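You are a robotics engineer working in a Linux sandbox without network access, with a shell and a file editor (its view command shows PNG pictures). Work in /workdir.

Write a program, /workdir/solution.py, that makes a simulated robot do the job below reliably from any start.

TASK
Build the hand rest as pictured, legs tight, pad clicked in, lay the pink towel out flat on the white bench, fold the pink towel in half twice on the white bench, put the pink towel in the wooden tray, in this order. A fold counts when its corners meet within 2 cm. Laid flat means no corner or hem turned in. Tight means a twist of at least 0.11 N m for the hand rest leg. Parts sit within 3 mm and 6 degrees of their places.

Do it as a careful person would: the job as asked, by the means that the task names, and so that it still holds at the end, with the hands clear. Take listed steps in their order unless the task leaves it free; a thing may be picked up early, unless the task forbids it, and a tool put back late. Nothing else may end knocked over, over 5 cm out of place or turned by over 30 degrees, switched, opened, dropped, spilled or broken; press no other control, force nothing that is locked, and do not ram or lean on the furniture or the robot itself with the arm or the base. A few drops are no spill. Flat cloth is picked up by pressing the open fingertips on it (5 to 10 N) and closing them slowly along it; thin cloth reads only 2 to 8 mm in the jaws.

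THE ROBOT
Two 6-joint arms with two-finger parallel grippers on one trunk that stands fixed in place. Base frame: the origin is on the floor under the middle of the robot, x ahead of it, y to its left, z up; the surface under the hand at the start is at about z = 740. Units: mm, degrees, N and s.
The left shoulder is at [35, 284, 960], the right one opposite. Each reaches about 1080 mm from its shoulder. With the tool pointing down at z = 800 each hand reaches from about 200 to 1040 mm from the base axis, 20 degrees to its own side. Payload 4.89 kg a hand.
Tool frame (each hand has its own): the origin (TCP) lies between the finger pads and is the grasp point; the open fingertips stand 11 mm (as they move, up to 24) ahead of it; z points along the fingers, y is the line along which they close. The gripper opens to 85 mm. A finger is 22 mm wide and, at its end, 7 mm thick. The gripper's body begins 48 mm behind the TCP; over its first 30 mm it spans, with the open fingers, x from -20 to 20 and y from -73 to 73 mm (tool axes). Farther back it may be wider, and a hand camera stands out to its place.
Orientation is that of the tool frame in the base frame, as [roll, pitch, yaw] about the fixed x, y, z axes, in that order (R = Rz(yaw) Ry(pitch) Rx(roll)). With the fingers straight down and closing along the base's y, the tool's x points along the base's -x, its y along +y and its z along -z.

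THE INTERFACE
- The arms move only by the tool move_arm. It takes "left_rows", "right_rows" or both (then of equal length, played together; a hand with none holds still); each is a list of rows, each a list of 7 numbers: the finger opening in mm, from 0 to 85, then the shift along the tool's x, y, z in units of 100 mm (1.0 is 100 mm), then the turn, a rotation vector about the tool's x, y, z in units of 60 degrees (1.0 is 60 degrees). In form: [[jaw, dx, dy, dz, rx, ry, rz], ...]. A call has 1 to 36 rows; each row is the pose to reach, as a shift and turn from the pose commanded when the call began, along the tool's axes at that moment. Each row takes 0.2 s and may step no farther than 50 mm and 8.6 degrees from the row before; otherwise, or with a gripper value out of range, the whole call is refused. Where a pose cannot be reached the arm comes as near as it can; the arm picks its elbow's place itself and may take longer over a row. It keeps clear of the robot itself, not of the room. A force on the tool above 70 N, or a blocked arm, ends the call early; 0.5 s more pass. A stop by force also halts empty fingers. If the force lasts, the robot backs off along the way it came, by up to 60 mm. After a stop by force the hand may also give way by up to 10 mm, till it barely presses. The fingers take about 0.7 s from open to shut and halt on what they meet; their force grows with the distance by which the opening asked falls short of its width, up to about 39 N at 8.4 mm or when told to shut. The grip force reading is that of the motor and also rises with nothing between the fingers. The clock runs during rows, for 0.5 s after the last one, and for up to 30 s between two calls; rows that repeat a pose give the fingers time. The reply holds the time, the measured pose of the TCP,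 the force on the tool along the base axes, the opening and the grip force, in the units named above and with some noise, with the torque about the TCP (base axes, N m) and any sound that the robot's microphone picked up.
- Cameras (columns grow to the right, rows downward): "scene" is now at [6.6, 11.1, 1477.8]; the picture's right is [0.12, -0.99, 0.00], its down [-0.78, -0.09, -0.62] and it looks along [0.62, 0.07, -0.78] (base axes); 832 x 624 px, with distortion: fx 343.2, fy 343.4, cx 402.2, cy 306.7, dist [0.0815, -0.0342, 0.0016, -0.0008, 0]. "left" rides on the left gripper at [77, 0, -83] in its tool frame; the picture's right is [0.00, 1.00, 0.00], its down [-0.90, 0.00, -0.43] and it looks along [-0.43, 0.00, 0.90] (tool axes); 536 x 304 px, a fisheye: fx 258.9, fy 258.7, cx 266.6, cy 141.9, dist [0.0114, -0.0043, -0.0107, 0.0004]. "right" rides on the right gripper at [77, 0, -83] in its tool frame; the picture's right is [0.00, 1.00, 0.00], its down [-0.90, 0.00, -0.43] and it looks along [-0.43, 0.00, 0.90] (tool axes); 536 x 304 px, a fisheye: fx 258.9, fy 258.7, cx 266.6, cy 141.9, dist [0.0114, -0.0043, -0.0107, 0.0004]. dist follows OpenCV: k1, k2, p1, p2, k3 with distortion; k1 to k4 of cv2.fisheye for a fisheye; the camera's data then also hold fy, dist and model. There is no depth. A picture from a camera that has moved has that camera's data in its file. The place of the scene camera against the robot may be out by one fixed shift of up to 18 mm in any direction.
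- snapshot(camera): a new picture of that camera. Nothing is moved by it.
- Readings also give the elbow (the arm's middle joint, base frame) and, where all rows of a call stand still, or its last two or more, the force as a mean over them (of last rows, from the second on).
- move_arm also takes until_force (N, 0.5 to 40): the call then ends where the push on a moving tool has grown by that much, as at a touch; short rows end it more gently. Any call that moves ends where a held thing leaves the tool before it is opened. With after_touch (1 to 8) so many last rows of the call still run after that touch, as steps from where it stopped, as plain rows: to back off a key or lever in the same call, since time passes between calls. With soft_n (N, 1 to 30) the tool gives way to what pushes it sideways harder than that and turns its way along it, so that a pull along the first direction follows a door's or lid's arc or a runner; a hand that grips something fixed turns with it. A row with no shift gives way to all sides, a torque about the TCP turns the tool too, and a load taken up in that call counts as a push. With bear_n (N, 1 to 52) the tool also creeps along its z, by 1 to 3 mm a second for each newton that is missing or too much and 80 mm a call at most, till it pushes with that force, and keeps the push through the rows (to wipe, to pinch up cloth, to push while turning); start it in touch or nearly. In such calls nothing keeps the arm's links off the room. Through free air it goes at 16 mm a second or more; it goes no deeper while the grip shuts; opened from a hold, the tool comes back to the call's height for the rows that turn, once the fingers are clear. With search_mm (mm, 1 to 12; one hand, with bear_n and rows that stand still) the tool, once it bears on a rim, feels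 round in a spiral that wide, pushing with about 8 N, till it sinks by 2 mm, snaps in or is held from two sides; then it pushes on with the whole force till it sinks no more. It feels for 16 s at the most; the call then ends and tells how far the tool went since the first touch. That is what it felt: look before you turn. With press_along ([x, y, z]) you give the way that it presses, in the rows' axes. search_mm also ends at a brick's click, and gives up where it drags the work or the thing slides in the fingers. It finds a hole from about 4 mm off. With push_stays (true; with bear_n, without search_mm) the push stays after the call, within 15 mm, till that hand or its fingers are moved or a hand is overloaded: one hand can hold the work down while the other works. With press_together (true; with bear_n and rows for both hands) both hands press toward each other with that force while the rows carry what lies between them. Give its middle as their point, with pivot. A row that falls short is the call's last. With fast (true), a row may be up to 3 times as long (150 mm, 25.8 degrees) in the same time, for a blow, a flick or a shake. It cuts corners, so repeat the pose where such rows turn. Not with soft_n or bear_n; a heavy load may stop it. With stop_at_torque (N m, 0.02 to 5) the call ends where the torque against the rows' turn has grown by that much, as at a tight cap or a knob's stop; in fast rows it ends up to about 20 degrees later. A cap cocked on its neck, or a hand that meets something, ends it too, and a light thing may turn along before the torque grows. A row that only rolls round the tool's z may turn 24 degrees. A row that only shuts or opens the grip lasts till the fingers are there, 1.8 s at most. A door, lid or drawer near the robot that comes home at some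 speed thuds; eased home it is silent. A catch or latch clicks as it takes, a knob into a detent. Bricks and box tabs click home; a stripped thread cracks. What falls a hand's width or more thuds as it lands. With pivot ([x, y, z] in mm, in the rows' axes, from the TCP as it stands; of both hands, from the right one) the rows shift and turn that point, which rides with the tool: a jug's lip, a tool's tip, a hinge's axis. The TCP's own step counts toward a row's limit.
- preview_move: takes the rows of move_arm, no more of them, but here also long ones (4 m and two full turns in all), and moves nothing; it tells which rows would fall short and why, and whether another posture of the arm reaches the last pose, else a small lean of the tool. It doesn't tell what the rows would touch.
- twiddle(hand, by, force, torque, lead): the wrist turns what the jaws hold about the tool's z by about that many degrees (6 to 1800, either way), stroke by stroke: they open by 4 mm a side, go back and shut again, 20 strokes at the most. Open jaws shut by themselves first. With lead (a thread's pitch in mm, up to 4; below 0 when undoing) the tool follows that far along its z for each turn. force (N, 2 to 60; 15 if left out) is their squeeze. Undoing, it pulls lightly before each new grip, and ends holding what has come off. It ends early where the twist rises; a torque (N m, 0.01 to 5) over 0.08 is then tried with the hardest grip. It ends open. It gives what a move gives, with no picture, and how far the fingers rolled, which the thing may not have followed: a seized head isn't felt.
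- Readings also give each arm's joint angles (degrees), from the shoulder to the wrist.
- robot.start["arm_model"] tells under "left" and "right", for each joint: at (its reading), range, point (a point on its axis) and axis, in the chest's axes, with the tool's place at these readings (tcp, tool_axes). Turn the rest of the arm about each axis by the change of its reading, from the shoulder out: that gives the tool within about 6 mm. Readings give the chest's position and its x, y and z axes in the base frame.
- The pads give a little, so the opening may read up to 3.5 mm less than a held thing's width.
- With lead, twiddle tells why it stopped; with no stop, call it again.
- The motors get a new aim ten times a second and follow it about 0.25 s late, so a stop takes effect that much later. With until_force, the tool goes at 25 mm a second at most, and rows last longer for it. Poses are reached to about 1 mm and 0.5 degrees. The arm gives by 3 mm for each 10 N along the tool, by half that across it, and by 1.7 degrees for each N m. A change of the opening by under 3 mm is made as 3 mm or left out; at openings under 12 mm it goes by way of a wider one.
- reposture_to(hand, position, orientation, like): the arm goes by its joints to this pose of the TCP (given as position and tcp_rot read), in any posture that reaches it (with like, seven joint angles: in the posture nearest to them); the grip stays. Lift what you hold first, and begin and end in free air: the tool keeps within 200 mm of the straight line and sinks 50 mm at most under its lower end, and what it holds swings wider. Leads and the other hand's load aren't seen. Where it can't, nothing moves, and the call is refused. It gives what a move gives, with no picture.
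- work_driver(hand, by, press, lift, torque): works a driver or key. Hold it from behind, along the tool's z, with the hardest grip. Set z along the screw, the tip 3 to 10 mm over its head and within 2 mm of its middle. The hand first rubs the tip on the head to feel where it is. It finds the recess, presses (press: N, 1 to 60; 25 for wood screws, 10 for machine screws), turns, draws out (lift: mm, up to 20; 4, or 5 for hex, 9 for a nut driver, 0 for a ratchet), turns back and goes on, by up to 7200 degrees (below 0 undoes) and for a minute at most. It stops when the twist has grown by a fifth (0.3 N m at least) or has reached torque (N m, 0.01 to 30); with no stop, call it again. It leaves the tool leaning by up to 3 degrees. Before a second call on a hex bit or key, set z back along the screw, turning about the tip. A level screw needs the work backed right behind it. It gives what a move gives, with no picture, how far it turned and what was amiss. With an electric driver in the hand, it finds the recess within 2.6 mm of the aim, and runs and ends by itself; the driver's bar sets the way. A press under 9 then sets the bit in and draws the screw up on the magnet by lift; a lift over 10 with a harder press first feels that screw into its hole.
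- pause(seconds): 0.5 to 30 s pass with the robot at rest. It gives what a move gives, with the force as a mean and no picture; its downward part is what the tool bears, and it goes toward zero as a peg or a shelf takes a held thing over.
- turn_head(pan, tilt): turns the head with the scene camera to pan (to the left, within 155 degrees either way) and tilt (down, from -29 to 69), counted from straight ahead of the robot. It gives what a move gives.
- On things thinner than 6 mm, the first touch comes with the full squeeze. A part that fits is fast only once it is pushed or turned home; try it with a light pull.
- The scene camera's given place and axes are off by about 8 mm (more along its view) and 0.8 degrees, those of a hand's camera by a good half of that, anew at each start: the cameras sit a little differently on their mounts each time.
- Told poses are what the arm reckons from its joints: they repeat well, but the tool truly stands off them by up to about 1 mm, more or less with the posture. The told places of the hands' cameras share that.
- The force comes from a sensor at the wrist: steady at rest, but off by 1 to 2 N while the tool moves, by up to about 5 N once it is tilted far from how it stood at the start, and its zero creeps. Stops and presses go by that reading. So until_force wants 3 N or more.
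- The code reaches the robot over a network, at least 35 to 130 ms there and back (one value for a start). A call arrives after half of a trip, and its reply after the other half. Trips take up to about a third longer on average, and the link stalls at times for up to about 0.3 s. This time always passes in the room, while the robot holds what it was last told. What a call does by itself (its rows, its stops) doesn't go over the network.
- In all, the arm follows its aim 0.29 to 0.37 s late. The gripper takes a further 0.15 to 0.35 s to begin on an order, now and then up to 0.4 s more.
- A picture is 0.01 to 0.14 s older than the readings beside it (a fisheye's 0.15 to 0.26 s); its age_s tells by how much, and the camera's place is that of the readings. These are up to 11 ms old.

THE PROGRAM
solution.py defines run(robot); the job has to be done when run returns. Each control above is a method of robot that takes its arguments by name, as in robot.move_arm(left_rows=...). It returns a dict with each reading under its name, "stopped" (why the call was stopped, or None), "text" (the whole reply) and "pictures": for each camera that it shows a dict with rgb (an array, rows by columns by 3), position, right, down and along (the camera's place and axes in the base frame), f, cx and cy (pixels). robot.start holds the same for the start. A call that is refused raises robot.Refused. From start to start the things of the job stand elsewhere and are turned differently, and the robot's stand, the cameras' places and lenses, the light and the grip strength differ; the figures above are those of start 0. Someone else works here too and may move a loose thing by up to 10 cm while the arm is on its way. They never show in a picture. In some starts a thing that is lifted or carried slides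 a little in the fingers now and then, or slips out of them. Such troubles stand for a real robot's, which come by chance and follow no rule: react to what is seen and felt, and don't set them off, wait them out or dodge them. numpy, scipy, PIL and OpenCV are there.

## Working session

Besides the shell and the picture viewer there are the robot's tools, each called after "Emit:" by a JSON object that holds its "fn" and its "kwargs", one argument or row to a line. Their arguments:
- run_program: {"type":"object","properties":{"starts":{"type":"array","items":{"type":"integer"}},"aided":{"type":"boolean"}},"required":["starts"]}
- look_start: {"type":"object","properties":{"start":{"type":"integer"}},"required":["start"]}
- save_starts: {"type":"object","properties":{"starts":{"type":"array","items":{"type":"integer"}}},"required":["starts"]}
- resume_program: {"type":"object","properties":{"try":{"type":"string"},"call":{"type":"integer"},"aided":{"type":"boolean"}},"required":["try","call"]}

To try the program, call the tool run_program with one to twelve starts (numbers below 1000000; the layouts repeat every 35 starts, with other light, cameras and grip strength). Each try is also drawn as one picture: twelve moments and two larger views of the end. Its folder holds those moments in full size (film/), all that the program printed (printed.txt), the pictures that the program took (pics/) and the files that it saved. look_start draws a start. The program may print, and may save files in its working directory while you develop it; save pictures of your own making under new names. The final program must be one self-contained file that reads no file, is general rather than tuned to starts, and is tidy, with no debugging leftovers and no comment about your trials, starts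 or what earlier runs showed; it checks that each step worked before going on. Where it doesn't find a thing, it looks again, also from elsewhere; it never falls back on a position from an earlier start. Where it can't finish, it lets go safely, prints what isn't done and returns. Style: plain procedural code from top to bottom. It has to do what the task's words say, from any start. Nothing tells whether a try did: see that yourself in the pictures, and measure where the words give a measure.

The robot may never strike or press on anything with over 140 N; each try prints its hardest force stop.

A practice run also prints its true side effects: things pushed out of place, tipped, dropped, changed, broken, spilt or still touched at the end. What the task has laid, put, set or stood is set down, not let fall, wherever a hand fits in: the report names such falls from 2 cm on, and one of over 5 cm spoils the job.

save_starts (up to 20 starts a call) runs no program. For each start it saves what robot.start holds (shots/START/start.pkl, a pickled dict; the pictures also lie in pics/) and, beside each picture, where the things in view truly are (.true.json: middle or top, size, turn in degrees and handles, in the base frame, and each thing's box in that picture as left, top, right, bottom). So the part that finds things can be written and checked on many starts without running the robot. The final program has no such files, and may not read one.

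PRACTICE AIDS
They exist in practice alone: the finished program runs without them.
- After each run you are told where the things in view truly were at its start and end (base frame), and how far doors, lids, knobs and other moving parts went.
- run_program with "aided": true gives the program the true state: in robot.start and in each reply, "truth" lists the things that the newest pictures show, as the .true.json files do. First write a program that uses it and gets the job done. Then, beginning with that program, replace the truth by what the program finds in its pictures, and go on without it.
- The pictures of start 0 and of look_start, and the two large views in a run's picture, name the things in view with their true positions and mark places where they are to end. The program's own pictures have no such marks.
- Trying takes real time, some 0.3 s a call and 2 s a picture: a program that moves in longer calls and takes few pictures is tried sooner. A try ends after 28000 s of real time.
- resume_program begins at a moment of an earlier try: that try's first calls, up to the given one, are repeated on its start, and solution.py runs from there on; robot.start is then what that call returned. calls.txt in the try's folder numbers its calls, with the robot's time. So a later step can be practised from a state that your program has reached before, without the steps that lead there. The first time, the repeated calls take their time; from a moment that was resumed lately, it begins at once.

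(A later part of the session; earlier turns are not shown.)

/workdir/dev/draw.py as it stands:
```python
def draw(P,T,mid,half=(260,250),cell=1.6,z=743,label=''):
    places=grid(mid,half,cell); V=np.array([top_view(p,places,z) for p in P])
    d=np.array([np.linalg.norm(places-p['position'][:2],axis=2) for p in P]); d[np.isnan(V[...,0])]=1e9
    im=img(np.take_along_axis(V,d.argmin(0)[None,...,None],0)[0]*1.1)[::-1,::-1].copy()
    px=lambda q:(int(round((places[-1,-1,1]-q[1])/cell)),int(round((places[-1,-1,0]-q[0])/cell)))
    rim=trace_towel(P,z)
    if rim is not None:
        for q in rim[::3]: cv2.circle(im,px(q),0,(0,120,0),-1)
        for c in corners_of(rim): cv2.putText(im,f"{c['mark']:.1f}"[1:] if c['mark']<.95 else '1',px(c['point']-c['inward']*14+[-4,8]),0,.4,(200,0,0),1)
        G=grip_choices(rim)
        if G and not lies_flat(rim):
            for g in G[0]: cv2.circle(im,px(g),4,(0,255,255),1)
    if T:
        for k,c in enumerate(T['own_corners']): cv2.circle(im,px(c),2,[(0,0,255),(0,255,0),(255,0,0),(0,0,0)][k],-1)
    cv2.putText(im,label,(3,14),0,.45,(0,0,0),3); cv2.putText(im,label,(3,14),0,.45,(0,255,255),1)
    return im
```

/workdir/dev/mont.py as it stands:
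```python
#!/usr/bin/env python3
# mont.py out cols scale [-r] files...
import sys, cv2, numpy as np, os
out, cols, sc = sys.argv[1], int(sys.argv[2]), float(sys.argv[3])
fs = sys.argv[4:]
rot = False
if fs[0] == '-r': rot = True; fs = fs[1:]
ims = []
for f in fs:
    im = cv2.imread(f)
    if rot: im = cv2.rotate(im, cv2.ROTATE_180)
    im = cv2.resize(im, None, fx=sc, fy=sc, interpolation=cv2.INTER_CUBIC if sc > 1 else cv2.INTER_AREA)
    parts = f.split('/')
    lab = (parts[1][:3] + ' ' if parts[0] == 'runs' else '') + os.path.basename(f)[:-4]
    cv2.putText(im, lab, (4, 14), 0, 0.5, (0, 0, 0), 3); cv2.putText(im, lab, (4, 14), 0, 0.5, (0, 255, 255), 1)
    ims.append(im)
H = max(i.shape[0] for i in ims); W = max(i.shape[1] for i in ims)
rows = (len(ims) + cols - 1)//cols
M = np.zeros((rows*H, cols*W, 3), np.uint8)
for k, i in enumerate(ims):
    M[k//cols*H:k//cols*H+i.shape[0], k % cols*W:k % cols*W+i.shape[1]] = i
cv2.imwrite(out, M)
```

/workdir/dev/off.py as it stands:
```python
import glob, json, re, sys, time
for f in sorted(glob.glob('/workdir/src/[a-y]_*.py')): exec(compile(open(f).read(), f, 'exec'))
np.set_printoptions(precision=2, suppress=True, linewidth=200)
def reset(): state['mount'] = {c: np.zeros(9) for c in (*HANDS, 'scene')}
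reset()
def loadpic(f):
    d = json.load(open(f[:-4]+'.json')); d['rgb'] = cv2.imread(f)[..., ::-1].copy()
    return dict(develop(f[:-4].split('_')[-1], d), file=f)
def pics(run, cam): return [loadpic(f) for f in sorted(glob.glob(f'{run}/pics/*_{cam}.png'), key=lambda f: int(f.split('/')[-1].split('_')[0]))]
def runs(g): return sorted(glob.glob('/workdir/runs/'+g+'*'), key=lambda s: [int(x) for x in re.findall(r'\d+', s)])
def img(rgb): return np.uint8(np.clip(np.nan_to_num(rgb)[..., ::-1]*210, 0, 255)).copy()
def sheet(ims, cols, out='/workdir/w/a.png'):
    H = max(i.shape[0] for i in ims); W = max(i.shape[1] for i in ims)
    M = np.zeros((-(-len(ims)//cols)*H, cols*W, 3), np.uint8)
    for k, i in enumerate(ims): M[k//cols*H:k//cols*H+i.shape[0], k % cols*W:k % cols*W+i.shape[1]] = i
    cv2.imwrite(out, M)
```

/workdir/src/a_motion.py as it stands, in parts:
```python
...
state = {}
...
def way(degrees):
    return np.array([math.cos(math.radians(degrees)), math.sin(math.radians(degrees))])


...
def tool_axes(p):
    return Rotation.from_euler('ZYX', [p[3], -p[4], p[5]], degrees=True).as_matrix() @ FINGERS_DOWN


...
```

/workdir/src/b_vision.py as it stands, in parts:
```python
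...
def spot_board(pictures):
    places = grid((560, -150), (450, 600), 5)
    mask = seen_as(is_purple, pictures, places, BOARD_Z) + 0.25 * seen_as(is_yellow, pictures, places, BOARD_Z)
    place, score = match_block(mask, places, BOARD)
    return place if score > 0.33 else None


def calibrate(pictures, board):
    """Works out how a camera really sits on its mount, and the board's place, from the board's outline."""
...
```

Emit:
{"fn": "run_program", "kwargs": {
  "starts": [105,107,109,111,112,116,123,124,128,138],
  "aided": true
}}

```text
start 105: the program ran to its end; ended at 323 s after 156 calls; force stops 0; side effects: none; picture: runs/015_start105/film.png
truly, at the start (base frame, mm): hand rest deck middle [595.0, -247.0, 754.0], turned 0.0 degrees; hand rest leg middle [406.0, -189.0, 780.0], turned 178.0 degrees; hand rest leg middle [413.0, -134.0, 780.0], turned 120.0 degrees; wrist pad middle [614.0, -386.0, 762.0], turned 30.0 degrees; pink towel middle [575.0, 72.0, 768.0], its own corners [[490.0, 154.0, 743.0], [628.0, 97.0, 743.0], [506.0, -35.0, 744.0], [587.0, 177.0, 743.0]], 20% lying open; white bench top [745.0, 90.0, 740.0], turned 90.0 degrees; wooden tray top [534.0, 455.0, 746.0], turned -73.0 degrees; purple work board middle [550.0, -245.0, 747.0], turned -90.0 degrees; hand rest base middle [595.0, -153.0, 756.0], turned 0.0 degrees; wooden tray middle [534.0, 455.0, 754.0], turned -73.0 degrees
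truly, at the end (base frame, mm): hand rest deck middle [595.0, -247.0, 754.0], turned 0.0 degrees; hand rest leg middle [406.0, -189.0, 780.0], turned 178.0 degrees; hand rest leg middle [413.0, -134.0, 780.0], turned 120.0 degrees; wrist pad middle [614.0, -386.0, 762.0], turned 30.0 degrees; pink towel middle [547.0, 450.0, 760.0], its own corners [[438.0, 477.0, 758.0], [439.0, 478.0, 753.0], [452.0, 500.0, 749.0], [441.0, 480.0, 768.0]], 26% lying open; white bench top [745.0, 90.0, 740.0], turned 90.0 degrees; wooden tray top [534.0, 455.0, 746.0], turned -73.0 degrees; wooden tray middle [534.0, 455.0, 754.0], turned -73.0 degrees; purple work board middle [550.0, -245.0, 747.0], turned -90.0 degrees; hand rest base middle [595.0, -153.0, 756.0], turned 0.0 degrees; leaflet middle [901.0, 435.0, 873.0], turned -86.0 degrees
done

start 107: the program ran to its end; ended at 309 s after 177 calls; force stops 0; side effects: none; picture: runs/015_start107/film.png
truly, at the start (base frame, mm): hand rest deck middle [595.0, -147.0, 754.0], turned 0.0 degrees; hand rest leg middle [399.0, -132.0, 780.0], turned 21.0 degrees; hand rest leg middle [460.0, -68.0, 780.0], turned 46.0 degrees; wrist pad middle [571.0, -247.0, 762.0], turned 2.0 degrees; pink towel middle [596.0, 203.0, 766.0], its own corners [[525.0, 305.0, 743.0], [652.0, 218.0, 743.0], [514.0, 98.0, 743.0], [648.0, 308.0, 744.0]], 23% lying open; white bench top [745.0, 190.0, 740.0], turned 90.0 degrees; wooden tray top [538.0, 502.0, 746.0], turned -119.0 degrees; hand rest base middle [595.0, -53.0, 756.0], turned 0.0 degrees; purple work board middle [550.0, -145.0, 747.0], turned -90.0 degrees; leaflet middle [885.0, 535.0, 873.0], turned -82.0 degrees; wooden tray middle [538.0, 502.0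, 754.0], turned -119.0 degrees
truly, at the end (base frame, mm): hand rest deck middle [595.0, -147.0, 754.0], turned 0.0 degrees; hand rest leg middle [399.0, -132.0, 780.0], turned 21.0 degrees; hand rest leg middle [460.0, -68.0, 780.0], turned 46.0 degrees; wrist pad middle [571.0, -247.0, 762.0], turned 2.0 degrees; pink towel middle [605.0, 110.0, 747.0], its own corners [[763.0, 267.0, 743.0], [631.0, 110.0, 748.0], [448.0, -44.0, 750.0], [485.0, 292.0, 743.0]], 78% lying open; white bench top [745.0, 190.0, 740.0], turned 90.0 degrees; wooden tray top [538.0, 502.0, 746.0], turned -119.0 degrees; wooden tray middle [538.0, 502.0, 754.0], turned -119.0 degrees; leaflet middle [885.0, 535.0, 873.0], turned -82.0 degrees; purple work board middle [550.0, -145.0, 747.0], turned -90.0 degrees; hand rest base middle [595.0, -53.0, 756.0], turned 0.0 degrees
FAILED the towel does not lie flat

start 109: the program ran to its end; ended at 347 s after 174 calls; force stops 0; side effects: none; picture: runs/015_start109/film.png
truly, at the start (base frame, mm): hand rest deck middle [545.0, -197.0, 754.0], turned 0.0 degrees; hand rest leg middle [412.0, -180.0, 780.0], turned -95.0 degrees; hand rest leg middle [364.0, -75.0, 780.0], turned -13.0 degrees; wrist pad middle [429.0, -339.0, 761.0], turned -4.0 degrees; pink towel middle [432.0, 165.0, 768.0], its own corners [[358.0, 259.0, 743.0], [489.0, 191.0, 743.0], [366.0, 64.0, 743.0], [462.0, 239.0, 784.0]], 18% lying open; white bench top [695.0, 140.0, 740.0], turned 90.0 degrees; wooden tray top [504.0, 504.0, 746.0], turned -108.0 degrees; hand rest base middle [545.0, -103.0, 756.0], turned 0.0 degrees; purple work board middle [500.0, -195.0, 747.0], turned -90.0 degrees; leaflet middle [902.0, 418.0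, 873.0], turned -100.0 degrees; wooden tray middle [504.0, 504.0, 754.0], turned -108.0 degrees
truly, at the end (base frame, mm): hand rest deck middle [545.0, -197.0, 754.0], turned 0.0 degrees; hand rest leg middle [412.0, -180.0, 780.0], turned -95.0 degrees; hand rest leg middle [364.0, -75.0, 780.0], turned -13.0 degrees; wrist pad middle [429.0, -339.0, 761.0], turned -4.0 degrees; pink towel middle [472.0, 449.0, 762.0], its own corners [[604.0, 525.0, 759.0], [373.0, 327.0, 743.0], [361.0, 328.0, 747.0], [612.0, 525.0, 777.0]], 34% lying open; white bench top [695.0, 140.0, 740.0], turned 90.0 degrees; wooden tray top [504.0, 504.0, 746.0], turned -108.0 degrees; wooden tray middle [504.0, 504.0, 754.0], turned -108.0 degrees; purple work board middle [500.0, -195.0, 747.0], turned -90.0 degrees; hand rest base middle [545.0, -103.0, 756.0], turned 0.0 degrees
done

start 111: the program ran to its end; ended at 327 s after 157 calls; force stops 0; side effects: none; picture: runs/015_start111/film.png
truly, at the start (base frame, mm): hand rest deck middle [445.0, -297.0, 754.0], turned 0.0 degrees; hand rest leg middle [232.0, -243.0, 780.0], turned 58.0 degrees; hand rest leg middle [305.0, -206.0, 780.0], turned 95.0 degrees; wrist pad middle [445.0, -385.0, 762.0], turned 0.0 degrees; pink towel middle [386.0, 30.0, 765.0], its own corners [[301.0, 115.0, 743.0], [424.0, 39.0, 742.0], [307.0, -58.0, 745.0], [421.0, 144.0, 745.0]], 24% lying open; white bench top [595.0, 40.0, 740.0], turned 90.0 degrees; wooden tray top [381.0, 307.0, 746.0], turned -79.0 degrees; purple work board middle [400.0, -295.0, 747.0], turned -90.0 degrees; hand rest base middle [445.0, -203.0, 756.0], turned 0.0 degrees; leaflet middle [805.0, 363.0, 873.0], turned -84.0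 degrees; wooden tray middle [381.0, 307.0, 754.0], turned -79.0 degrees
truly, at the end (base frame, mm): hand rest deck middle [445.0, -297.0, 754.0], turned 0.0 degrees; hand rest leg middle [232.0, -243.0, 780.0], turned 58.0 degrees; hand rest leg middle [305.0, -206.0, 780.0], turned 95.0 degrees; wrist pad middle [445.0, -385.0, 762.0], turned 0.0 degrees; pink towel middle [507.0, 1.0, 747.0], its own corners [[666.0, -139.0, 743.0], [296.0, -81.0, 746.0], [393.0, 0.0, 754.0], [715.0, 88.0, 744.0]], 70% lying open; white bench top [595.0, 40.0, 740.0], turned 90.0 degrees; wooden tray top [381.0, 307.0, 746.0], turned -79.0 degrees; leaflet middle [805.0, 363.0, 873.0], turned -84.0 degrees; wooden tray middle [381.0, 307.0, 754.0], turned -79.0 degrees; purple work board middle [400.0, -295.0, 747.0], turned -90.0 degrees; hand rest base middle [445.0, -203.0, 756.0], turned 0.0 degrees
FAILED the towel does not lie flat

start 112: the program ran to its end; ended at 273 s after 137 calls; force stops 0; side effects: none; picture: runs/015_start112/film.png
truly, at the start (base frame, mm): hand rest deck middle [645.0, -297.0, 754.0], turned 0.0 degrees; hand rest leg middle [502.0, -219.0, 780.0], turned -153.0 degrees; hand rest leg middle [444.0, -267.0, 780.0], turned 40.0 degrees; wrist pad middle [645.0, -385.0, 762.0], turned 0.0 degrees; pink towel middle [614.0, 59.0, 762.0], its own corners [[537.0, 137.0, 743.0], [641.0, 63.0, 742.0], [548.0, -57.0, 743.0], [649.0, 188.0, 744.0]], 27% lying open; white bench top [795.0, 40.0, 740.0], turned 90.0 degrees; wooden tray top [583.0, 401.0, 746.0], turned -83.0 degrees; purple work board middle [600.0, -295.0, 747.0], turned -90.0 degrees; hand rest base middle [645.0, -203.0, 756.0], turned 0.0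 degrees; wooden tray middle [583.0, 401.0, 754.0], turned -83.0 degrees
truly, at the end (base frame, mm): hand rest deck middle [645.0, -297.0, 754.0], turned 0.0 degrees; hand rest leg middle [502.0, -219.0, 780.0], turned -153.0 degrees; hand rest leg middle [444.0, -267.0, 780.0], turned 40.0 degrees; wrist pad middle [645.0, -385.0, 762.0], turned 0.0 degrees; pink towel middle [594.0, 398.0, 759.0], its own corners [[504.0, 435.0, 749.0], [493.0, 436.0, 757.0], [504.0, 464.0, 765.0], [541.0, 426.0, 749.0]], 27% lying open; white bench top [795.0, 40.0, 740.0], turned 90.0 degrees; wooden tray top [584.0, 401.0, 746.0], turned -83.0 degrees; wooden tray middle [584.0, 401.0, 754.0], turned -83.0 degrees; purple work board middle [600.0, -295.0, 747.0], turned -90.0 degrees; hand rest base middle [645.0, -203.0, 756.0], turned 0.0 degrees
done

start 116: the program ran to its end; ended at 128 s after 69 calls; force stops 0; side effects: towel on the floor; picture: runs/015_start116/film.png
truly, at the start (base frame, mm): hand rest deck middle [645.0, -197.0, 754.0], turned 0.0 degrees; hand rest leg middle [511.0, -119.0, 780.0], turned -101.0 degrees; hand rest leg middle [489.0, -174.0, 780.0], turned -60.0 degrees; wrist pad middle [675.0, -333.0, 762.0], turned -45.0 degrees; pink towel middle [576.0, 175.0, 765.0], its own corners [[497.0, 268.0, 743.0], [617.0, 181.0, 742.0], [491.0, 104.0, 743.0], [613.0, 286.0, 744.0]], 24% lying open; white bench top [795.0, 140.0, 740.0], turned 90.0 degrees; wooden tray top [610.0, 482.0, 746.0], turned -85.0 degrees; hand rest base middle [645.0, -103.0, 756.0], turned 0.0 degrees; purple work board middle [600.0, -195.0, 747.0], turned -90.0 degrees; wooden tray middle [610.0, 482.0, 754.0], turned -85.0 degrees
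truly, at the end (base frame, mm): hand rest deck middle [645.0, -197.0, 754.0], turned 0.0 degrees; hand rest leg middle [511.0, -119.0, 780.0], turned -101.0 degrees; hand rest leg middle [489.0, -174.0, 780.0], turned -60.0 degrees; wrist pad middle [675.0, -333.0, 762.0], turned -45.0 degrees; pink towel middle [362.0, 373.0, 17.0], its own corners [[295.0, 466.0, 9.0], [520.0, 419.0, 6.0], [367.0, 304.0, 3.0], [256.0, 495.0, 33.0]], 34% lying open; white bench top [795.0, 140.0, 740.0], turned 90.0 degrees; wooden tray top [610.0, 482.0, 746.0], turned -85.0 degrees; purple work board middle [600.0, -195.0, 747.0], turned -90.0 degrees; hand rest base middle [645.0, -103.0, 756.0], turned 0.0 degrees
FAILED the towel is not in sight

start 123: the program ran to its end; ended at 341 s after 166 calls; force stops 0; side effects: none; picture: runs/015_start123/film.png
truly, at the start (base frame, mm): hand rest deck middle [595.0, -347.0, 754.0], turned 0.0 degrees; hand rest leg middle [413.0, -303.0, 780.0], turned -55.0 degrees; hand rest leg middle [398.0, -244.0, 780.0], turned -13.0 degrees; wrist pad middle [603.0, -451.0, 762.0], turned -5.0 degrees; pink towel middle [584.0, -12.0, 767.0], its own corners [[514.0, 87.0, 743.0], [641.0, -4.0, 743.0], [499.0, -66.0, 743.0], [603.0, 109.0, 743.0]], 23% lying open; white bench top [745.0, -10.0, 740.0], turned 90.0 degrees; wooden tray top [517.0, 337.0, 746.0], turned -97.0 degrees; purple work board middle [550.0, -345.0, 747.0], turned -90.0 degrees; hand rest base middle [595.0, -253.0, 756.0], turned 0.0 degrees; wooden tray middle [517.0, 337.0, 754.0], turned -97.0 degrees
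truly, at the end (base frame, mm): hand rest deck middle [595.0, -347.0, 754.0], turned 0.0 degrees; hand rest leg middle [413.0, -303.0, 780.0], turned -55.0 degrees; hand rest leg middle [398.0, -244.0, 780.0], turned -13.0 degrees; wrist pad middle [603.0, -451.0, 762.0], turned -5.0 degrees; pink towel middle [598.0, -5.0, 747.0], its own corners [[517.0, -174.0, 743.0], [553.0, 133.0, 753.0], [657.0, 164.0, 743.0], [740.0, -168.0, 743.0]], 74% lying open; white bench top [745.0, -10.0, 740.0], turned 90.0 degrees; wooden tray top [517.0, 337.0, 746.0], turned -97.0 degrees; leaflet middle [826.0, 355.0, 873.0], turned -91.0 degrees; purple work board middle [550.0, -345.0, 747.0], turned -90.0 degrees; wooden tray middle [517.0, 337.0, 754.0], turned -97.0 degrees; hand rest base middle [595.0, -253.0, 756.0], turned 0.0 degrees
FAILED the towel does not lie flat

start 124: the program ran to its end; ended at 253 s after 146 calls; force stops 0; side effects: none; picture: runs/015_start124/film.png
truly, at the start (base frame, mm): hand rest deck middle [364.0, -250.0, 754.0], turned -2.0 degrees; hand rest leg middle [262.0, -175.0, 780.0], turned -169.0 degrees; hand rest leg middle [321.0, -160.0, 780.0], turned -83.0 degrees; wrist pad middle [445.0, -335.0, 762.0], turned 0.0 degrees; pink towel middle [423.0, 82.0, 766.0], its own corners [[356.0, 181.0, 743.0], [481.0, 95.0, 743.0], [333.0, -25.0, 749.0], [467.0, 195.0, 743.0]], 23% lying open; white bench top [595.0, 90.0, 740.0], turned 90.0 degrees; wooden tray top [399.0, 386.0, 746.0], turned -62.0 degrees; hand rest base middle [445.0, -153.0, 756.0], turned 0.0 degrees; leaflet middle [718.0, 432.0, 873.0], turned -99.0 degrees; purple work board middle [400.0, -245.0, 747.0], turned -90.0 degrees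; wooden tray middle [399.0, 386.0, 754.0], turned -62.0 degrees
truly, at the end (base frame, mm): hand rest deck middle [364.0, -250.0, 754.0], turned -2.0 degrees; hand rest leg middle [262.0, -175.0, 780.0], turned -169.0 degrees; hand rest leg middle [321.0, -160.0, 780.0], turned -83.0 degrees; wrist pad middle [445.0, -335.0, 762.0], turned 0.0 degrees; pink towel middle [480.0, 90.0, 752.0], its own corners [[361.0, -20.0, 748.0], [706.0, 60.0, 761.0], [457.0, 50.0, 743.0], [301.0, 123.0, 742.0]], 45% lying open; white bench top [595.0, 90.0, 740.0], turned 90.0 degrees; wooden tray top [399.0, 386.0, 746.0], turned -62.0 degrees; wooden tray middle [399.0, 386.0, 754.0], turned -62.0 degrees; purple work board middle [400.0, -245.0, 747.0], turned -90.0 degrees; hand rest base middle [445.0, -153.0, 756.0], turned 0.0 degrees; leaflet middle [718.0, 432.0, 873.0], turned -99.0 degrees
FAILED the towel does not lie flat

start 128: the program ran to its end; ended at 248 s after 133 calls; force stops 0; side effects: none; picture: runs/015_start128/film.png
truly, at the start (base frame, mm): hand rest deck middle [545.0, -147.0, 754.0], turned 0.0 degrees; hand rest leg middle [362.0, -190.0, 780.0], turned 177.0 degrees; hand rest leg middle [408.0, -155.0, 780.0], turned 34.0 degrees; wrist pad middle [545.0, -235.0, 762.0], turned 0.0 degrees; pink towel middle [460.0, 219.0, 767.0], its own corners [[372.0, 290.0, 743.0], [492.0, 223.0, 742.0], [419.0, 97.0, 744.0], [494.0, 312.0, 744.0]], 21% lying open; white bench top [695.0, 190.0, 740.0], turned 90.0 degrees; wooden tray top [497.0, 481.0, 746.0], turned -81.0 degrees; wooden tray middle [497.0, 481.0, 754.0], turned -81.0 degrees; purple work board middle [500.0, -145.0, 747.0], turned -90.0 degrees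; hand rest base middle [545.0, -53.0, 756.0], turned 0.0 degrees; leaflet middle [895.0, 437.0, 873.0], turned -88.0 degrees
truly, at the end (base frame, mm): hand rest deck middle [545.0, -147.0, 754.0], turned 0.0 degrees; hand rest leg middle [362.0, -190.0, 780.0], turned 177.0 degrees; hand rest leg middle [408.0, -155.0, 780.0], turned 34.0 degrees; wrist pad middle [545.0, -235.0, 762.0], turned 0.0 degrees; pink towel middle [457.0, 155.0, 746.0], its own corners [[599.0, 303.0, 764.0], [603.0, 0.0, 748.0], [327.0, -28.0, 749.0], [366.0, 342.0, 743.0]], 82% lying open; white bench top [695.0, 190.0, 740.0], turned 90.0 degrees; wooden tray top [497.0, 481.0, 746.0], turned -81.0 degrees; wooden tray middle [497.0, 481.0, 754.0], turned -81.0 degrees; purple work board middle [500.0, -145.0, 747.0], turned -90.0 degrees; hand rest base middle [545.0, -53.0, 756.0], turned 0.0 degrees
FAILED the towel does not lie flat

start 138: the program ran to its end; ended at 45 s after 25 calls; force stops 0; side effects: none; picture: runs/015_start138/film.png
truly, at the start (base frame, mm): hand rest deck middle [595.0, -297.0, 754.0], turned 0.0 degrees; hand rest leg middle [421.0, -182.0, 780.0], turned -60.0 degrees; hand rest leg middle [468.0, -233.0, 780.0], turned 174.0 degrees; wrist pad middle [579.0, -436.0, 762.0], turned 39.0 degrees; pink towel middle [553.0, 22.0, 770.0], its own corners [[468.0, 98.0, 743.0], [607.0, 48.0, 743.0], [479.0, -71.0, 744.0], [522.0, 147.0, 749.0]], 19% lying open; white bench top [745.0, 40.0, 740.0], turned 90.0 degrees; wooden tray top [498.0, 409.0, 746.0], turned -89.0 degrees; purple work board middle [550.0, -295.0, 747.0], turned -90.0 degrees; hand rest base middle [595.0, -203.0, 756.0], turned 0.0 degrees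; wooden tray middle [498.0, 409.0, 754.0], turned -89.0 degrees; leaflet middle [884.0, 385.0, 873.0], turned -101.0 degrees
truly, at the end (base frame, mm): hand rest deck middle [595.0, -297.0, 754.0], turned 0.0 degrees; hand rest leg middle [421.0, -182.0, 780.0], turned -60.0 degrees; hand rest leg middle [468.0, -233.0, 780.0], turned 174.0 degrees; wrist pad middle [579.0, -436.0, 762.0], turned 39.0 degrees; pink towel middle [553.0, 22.0, 770.0], its own corners [[468.0, 98.0, 743.0], [607.0, 48.0, 743.0], [479.0, -71.0, 744.0], [522.0, 147.0, 749.0]], 19% lying open; white bench top [745.0, 40.0, 740.0], turned 90.0 degrees; wooden tray top [498.0, 409.0, 746.0], turned -89.0 degrees; wooden tray middle [498.0, 409.0, 754.0], turned -89.0 degrees; purple work board middle [550.0, -295.0, 747.0], turned -90.0 degrees; hand rest base middle [595.0, -203.0, 756.0], turned 0.0 degrees
FAILED the right camera cannot make out the work board
```

```bash
cd /workdir; cat > dev/seq.py <<'E'
exec(open('/workdir/dev/off.py').read()); exec(open('/workdir/dev/draw.py').read())
def states(run):
    """[(pictures, truth, pinch points that followed)]"""
    reset(); P=pics(run,'left')
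    if len(P)<7: return []
    b,q=calibrate(P[1:4],spot_board(P[1:3])); state['board']=b
    TT=[json.loads(l) for l in open(run+'/towel.jsonl')] if glob.glob(run+'/towel.jsonl') else []
    num=lambda p:int(p['file'].split('/')[-1].split('_')[0])
    log=open(run+'/log.txt').read().split('\n') if glob.glob(run+'/log.txt') else []
    snaps=[(int(re.search(r'#(\d+)',l).group(1)),i) for i,l in enumerate(log) if 'snap left' in l]
    out=[]; i=4
    while i+2<len(P):
        a,bb,c=[p['position'] for p in P[i:i+3]]
        if a[2]>1020 and abs(a[0]-c[0])<25 and bb[0]-a[0]>30 and a[1]>bb[1]>c[1] and abs(a[2]-c[2])<25:
            T=None; G=[]
            if snaps:
                n,li=snaps[i+1]; T=([t for k,t in TT if k<=n] or [None])[-1]
                nx=[l for l in log[li:] if l.strip().startswith('pinch')]
                if nx: G=[(h,np.array(eval(v))) for h,v in re.findall(r'(left|right):(\[[^\]]*\])',nx[0])]
            out.append((P[i:i+3],T,G)); i+=3
        else: i+=1
    return out
if __name__=='__main__':
    ims=[]; cols=int(sys.argv[2]); cell=float(sys.argv[3]); 
    for run in runs(sys.argv[1]):
        if len(sys.argv)>4 and run.split('start')[-1] not in sys.argv[4:]: continue
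        S=states(run); r=[]
        for k,(P,T,G) in enumerate(S[:cols]):
            mid=np.mean([p['position'][:2] for p in P],0)+[30,0]; half=(255,240)
            im=draw(P,T,mid,half,cell,label=f"{run.split('start')[-1]}.{k}")
            for h,g in G:
                t=g[:3]+22*tool_axes(g)[:,2]; px=lambda q:(int((mid[1]+half[1]-q[1])/cell),int((mid[0]+half[0]-q[0])/cell))
                cv2.line(im,px(t[:2]+20*way(g[3]+90)),px(t[:2]-20*way(g[3]+90)),(0,0,0) if h=='left' else (255,255,255),2)
            r.append(im)
        if r: ims+=r+[r[0]*0]*(cols-len(r))
    sheet(ims,cols)
E
python3 dev/seq.py 015 6 1.6 105 107 109 111 112
```

```text
(no output)
```

View /workdir/w/a.png

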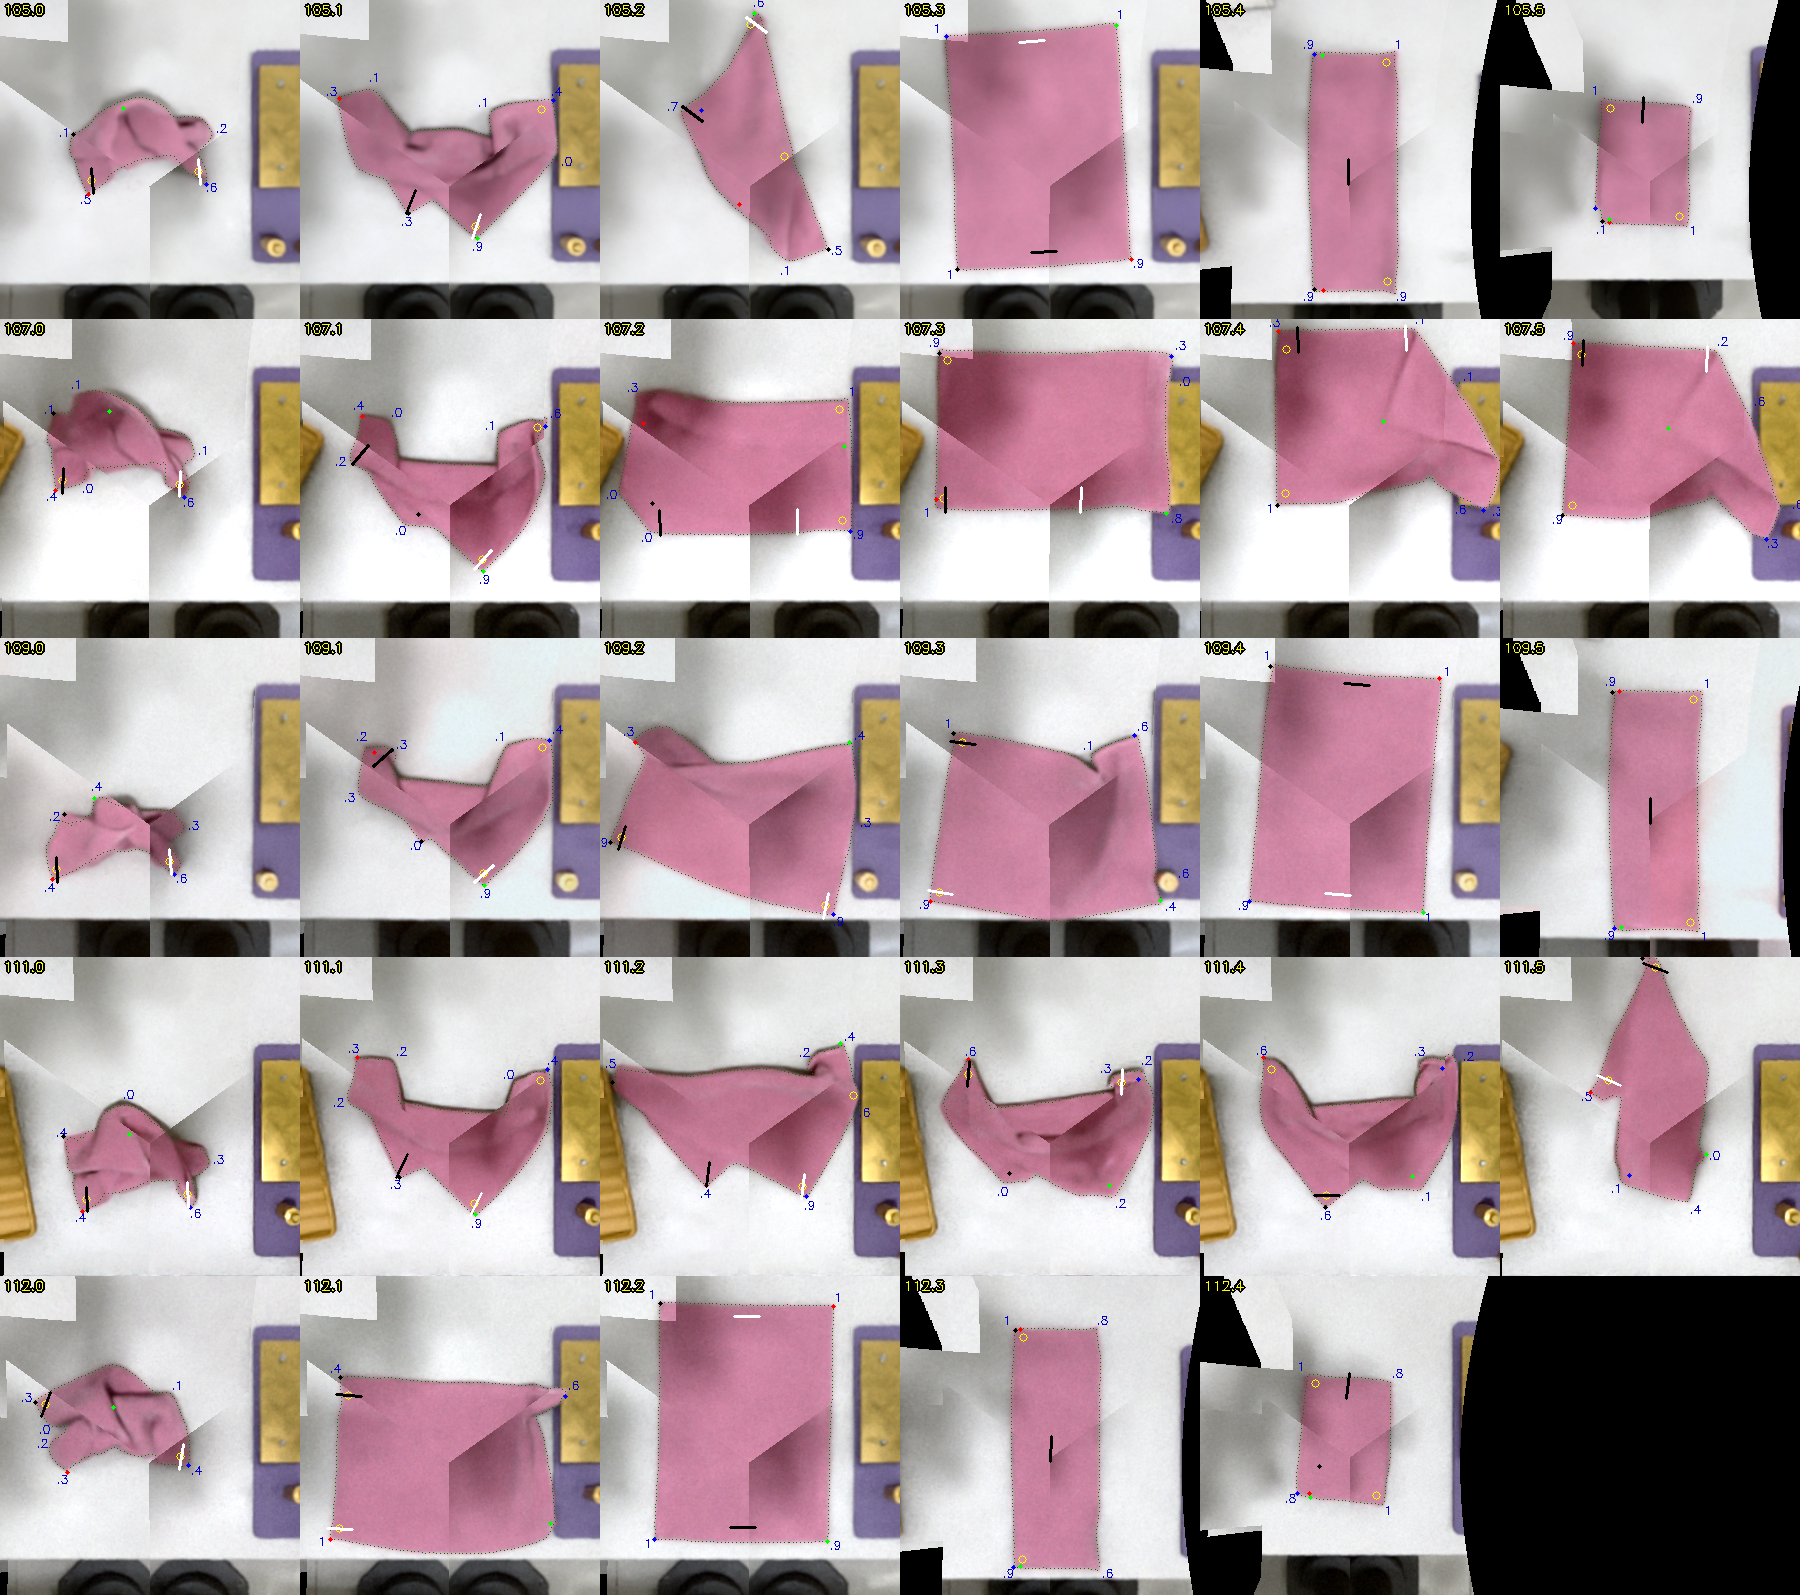

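```bash
cd /workdir; python3 dev/seq.py 015 6 1.9 116 123 124 128; bash dev/L 015_start116 260 | grep -v "match_block\|^fit\|rectangle\|unmoved\|TRUE [hwp]" | sed -n '5,32p'; bash dev/L 015_start138 | grep "calibrate\|match"; bash dev/L 015_start107 | grep "can_reach.*False" | head -4
```

```text
calibrate ( [599.5,-194.5,0.1]) -> ([599.1,-195.0,-0.1] 0.69)
"right hand would fall short: row 3, 4 (row 3: the arm would meet the robot's body; short by 39.0 mm and 0.0 degrees; no clear posture reaches the last pose from here; it does with the tool turned by [-15.0, 0.0, 0.0] degrees about the base axes)"
'every row is in reach'
'right hand would fall short: row 3, 4 (row 3: joint 3 at its end (1 is at the shoulder); short by 101.0 mm and 0.0 degrees; no clear posture reaches the last pose from here)'
find_tray () -> [610.1,482.1,5.1]
can_reach (left [511.5,256.9,770.5,90.5,0.0,0.0]) -> True
can_reach (right [512.9,100.4,770.5,90.5,0.0,0.0]) -> False
can_reach (left [511.5,259.7,770.4,90.5,-7.0,0.0]) -> True
can_reach (right [513.0,97.6,770.4,90.5,7.0,0.0]) -> False
can_reach (left [511.4,262.4,769.9,90.5,-14.0,0.0]) -> True
can_reach (right [513.0,94.9,769.9,-89.5,-14.0,0.0]) -> True
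TRUE towel [[497,270,743],[617,181,743],[490,99,743],[613,287,743]] [806.0, 0.25]
#45 t78 {'until_force': 5} l [512.4,262.3,770.1] F[0.4,0.1,1.0] w39.9 r [513.8,94.9,769.9] F[-0.4,0.2,1.2] w40.3 
TRUE towel [[512,271,744],[620,190,743],[507,101,742],[596,297,744]] [802.0, 0.24]
#46 t83 {'bear_n': 6} l [512.7,261.4,768.7] F[0.1,-0.9,6.1] w4.9 r [514.1,96.0,768.3] F[0.9,-1.1,5.9] w3.0 
TRUE towel [[511,271,781],[621,192,742],[508,84,771],[596,298,745]] [806.0, 0.24]
pinch ({left:[511.4,262.4,769.9,90.5,-14.0,0.0],right:[513.0,94.9,769.9,-89.5,-14.0,0.0]} ) -> (left right)
TRUE towel [[439,198,1135],[469,17,897],[433,11,1128],[443,222,945]] [1157.0, 0.16]
TRUE towel [[440,306,1134],[467,27,927],[424,-98,1132],[495,216,950]] [1157.0, 0.25]
#49 t96 {'until_force': 3} l [440.9,296.4,1159.7] F[-0.2,-0.2,-0.5] w4.6 r [440.8,-85.1,1160.7] F[0.1,1.0,-0.3] w1.5 
TRUE towel [[439,349,1135],[441,41,975],[423,-136,1131],[489,181,986]] [1157.0, 0.21]
#50 t100 {'until_force': 3} l [439.7,339.7,1159.9] F[-0.1,-2.3,-0.3] w4.6 r [441.0,-129.8,1160.1] F[0.3,2.9,-0.1] w1.5 
hold_up ((left right)) -> 200.00
TRUE towel [[418,351,943],[388,368,606],[367,304,507],[363,352,742]] [956.0, 0.09]
#51 t102 {} l [418.8,336.2,964.6] F[0.0,0.2,-0.9] w4.6 r [419.4,-126.4,965.5] F[-0.8,-0.3,-0.4] w0.0 row9 the held thing left the tool
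TRUE towel [[287,454,52],[520,419,6],[367,304,3],[255,494,33]] [58.0, 0.34]
TRUE towel [[295,466,9],[520,419,6],[367,304,3],[256,495,33]] [56.0, 0.34]
Traceback (most recent call last):
match_block (  (340 270)) -> ([525.0,-320.0,-90.0] 0.56350535)
match_block (  (340 270)) -> ([500.0,-310.0,-90.0] 0.60169864)
calibrate ( [500.0,-310.0,-90.0]) -> ([516.2,-327.2,-89.8] 0.28)
calibrate ( [500.0,-310.0,-90.0]) -> ([507.5,-312.5,-90.0] 0.20)
can_reach (right [535.3,106.1,770.5,88.1,0.0,0.0]) -> False
can_reach (right [535.3,103.4,770.4,-91.9,-7.0,0.0]) -> False
can_reach (right [535.3,103.4,770.4,88.1,7.0,0.0]) -> False
can_reach (right [415.6,100.8,770.5,39.8,0.0,0.0]) -> False
```

View /workdir/w/a.png

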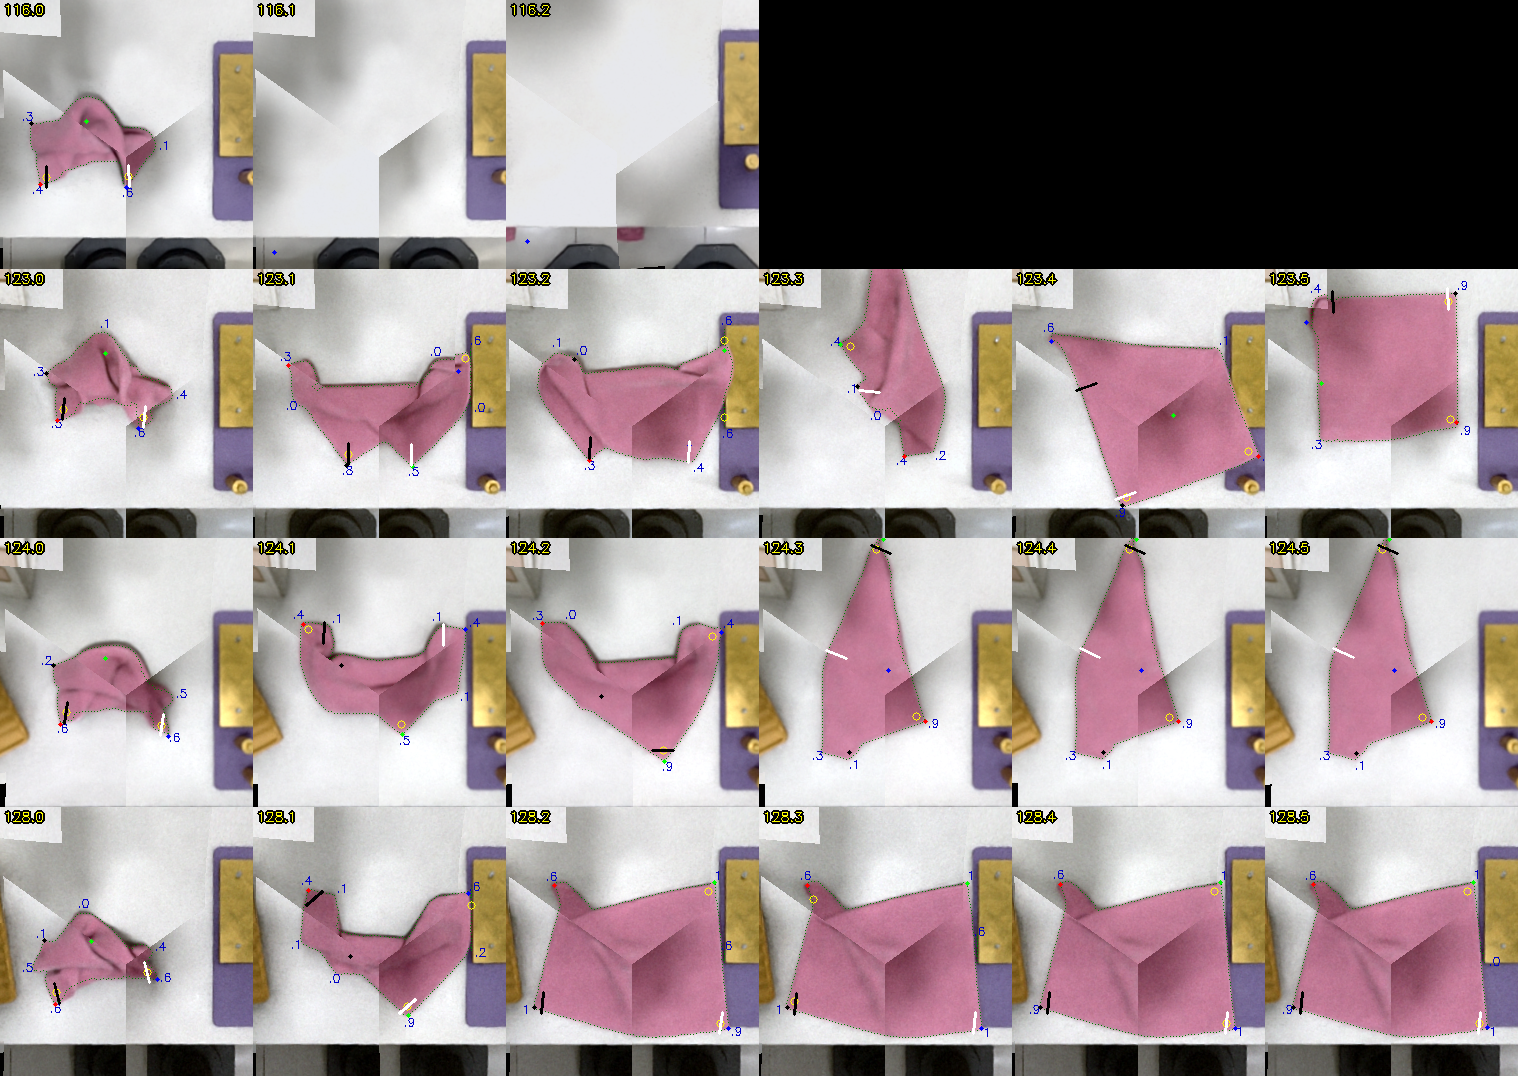

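```bash
cd /workdir; for s in 124 128; do bash dev/L 015_start$s 330 | grep -B3 "^pinch.*-> ()" | grep -v "can_reach\|^--" | tail -3; done; for s in 105 109 112; do echo $s; bash dev/L 015_start$s 150 | sed -n '/RESULT flat/,$p' | grep "RESULT\|^rectangle\|bear_n\|left the\|reach\|lay_doubled" | sed 's/^lay_doubled.*->/lay/; s/F\[[^]]*\]//g'; done; grep -h "heard\|left the" runs/015*/log.txt | cut -c1-60 | head; python3 dev/mont.py w/a.png 3 0.8 $(ls runs/015_start138/pics/*_right.png | sed -n '2,3p') $(ls runs/015_start128/pics/*_left.png | tail -1) $(ls runs/015_start105/pics/*_left.png | tail -2 | head -1) $(ls runs/015_start109/pics/*_left.png | tail -2 | head -1) $(ls runs/015_start112/pics/*_left.png | tail -2 | head -1)
```

```text
pinch ({left:[687.4,62.7,770.5,-23.3,0.0,0.0],right:[490.2,147.8,770.5,-23.3,0.0,0.0]} ) -> ()
#141 t248 {} l [632.8,52.5,933.7] F[0.6,0.0,0.5] w40.0 r [469.1,31.1,939.0] F[0.0,-0.3,-0.2] w40.3  right hand out of reach, approached as far as the arm can: row 15 (row 15: the arm would meet the other arm; short by 28.0 mm and 1.0 degrees)
pinch ({left:[688.2,62.9,770.5,-23.3,0.0,0.0],right:[491.0,147.9,770.5,-23.3,0.0,0.0]} ) -> ()
towel_unmoved (left ) -> True
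towel_unmoved (right ) -> False
pinch ({left:[373.6,326.7,770.5,83.6,0.0,0.0],right:[335.8,-11.7,770.5,-96.4,0.0,0.0]} ) -> ()
105
RESULT flat [[387, -76, 747], [761, -52, 750], [743, 220, 745], [370, 202, 746]]
rectangle () -> ([565.6,74.6,3.4] [383.1,279.7] 7.65)
#107 t224 {'bear_n': 6} l [399.1,64.1,767.3]  w4.0 r [735.6,85.1,767.8]  w4.3 
lay True
RESULT fold1 [[368, 142, 743], [743, 144, 743], [746, 157, 745], [369, 157, 749]]
rectangle () -> ([557.0,94.3,0.3] [385.8,144.2] 11.34)
#123 t260 {'bear_n': 6} l [557.5,102.0,771.5]  w8.5 
lay True
RESULT fold2 [[439, 119, 750], [444, 119, 746], [461, 141, 743], [441, 130, 760]]
rectangle () -> ([535.3,63.8,-1.7] [197.5,149.1] 10.80)
#142 t300 {'bear_n': 6} l [626.1,65.5,771.9]  w10.1 
lay True
rectangle () -> ([548.3,450.2,17.3] [195.5,144.5] 13.17)
RESULT tray [[438, 477, 758], [439, 478, 753], [452, 500, 749], [441, 480, 768]]
109
RESULT flat [[681, -41, 743], [307, -15, 745], [324, 263, 743], [700, 229, 746]]
rectangle () -> ([501.8,109.0,-4.8] [381.5,278.9] 8.43)
#131 t261 {'bear_n': 6} l [672.6,92.8,767.9]  w3.9 r [336.2,123.2,767.7]  w3.9 
lay True
RESULT fold1 [[692, 196, 745], [314, 193, 743], [312, 204, 746], [689, 207, 749]]
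rectangle () -> ([500.9,139.5,-0.6] [383.4,147.6] 12.41)
RESULT fold2 [[692, 196, 745], [314, 193, 743], [312, 204, 746], [689, 207, 749]]
rectangle () -> ([501.5,140.7,-0.7] [385.1,147.1] 13.04)
#159 t321 {'bear_n': 6} l [684.8,144.2,767.2]  w7.5 
lay True
rectangle () -> ([471.2,437.3,56.0] [295.5,165.6] 79.11)
RESULT tray [[604, 525, 759], [373, 327, 743], [361, 328, 747], [612, 525, 777]]
112
RESULT flat [[803, -128, 744], [427, -118, 752], [429, 158, 743], [807, 149, 746]]
rectangle () -> ([616.4,14.5,-1.3] [383.8,279.5] 8.57)
#88 t172 {'bear_n': 6} l [450.1,18.2,767.2]  w4.1 r [788.0,11.9,767.8]  w4.1 
lay True
RESULT fold1 [[797, 97, 744], [418, 97, 743], [417, 108, 748], [795, 106, 751]]
rectangle () -> ([606.6,41.2,-0.5] [386.1,143.3] 9.47)
#104 t207 {'bear_n': 6} l [606.4,48.8,771.5]  w8.8 
lay True
RESULT fold2 [[496, 70, 744], [491, 69, 750], [496, 89, 755], [540, 54, 743]]
rectangle () -> ([583.7,12.0,-5.3] [198.5,145.6] 11.78)
#123 t249 {'bear_n': 6} l [673.8,8.8,771.4]  w10.9 
lay True
rectangle () -> ([594.3,405.3,7.8] [195.8,148.3] 18.00)
RESULT tray [[504, 435, 749], [493, 436, 757], [504, 464, 765], [541, 426, 749]]
      #51 t102 {} l [418.8,336.2,964.6] F[0.0,0.2,-0.9] w4.6
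```

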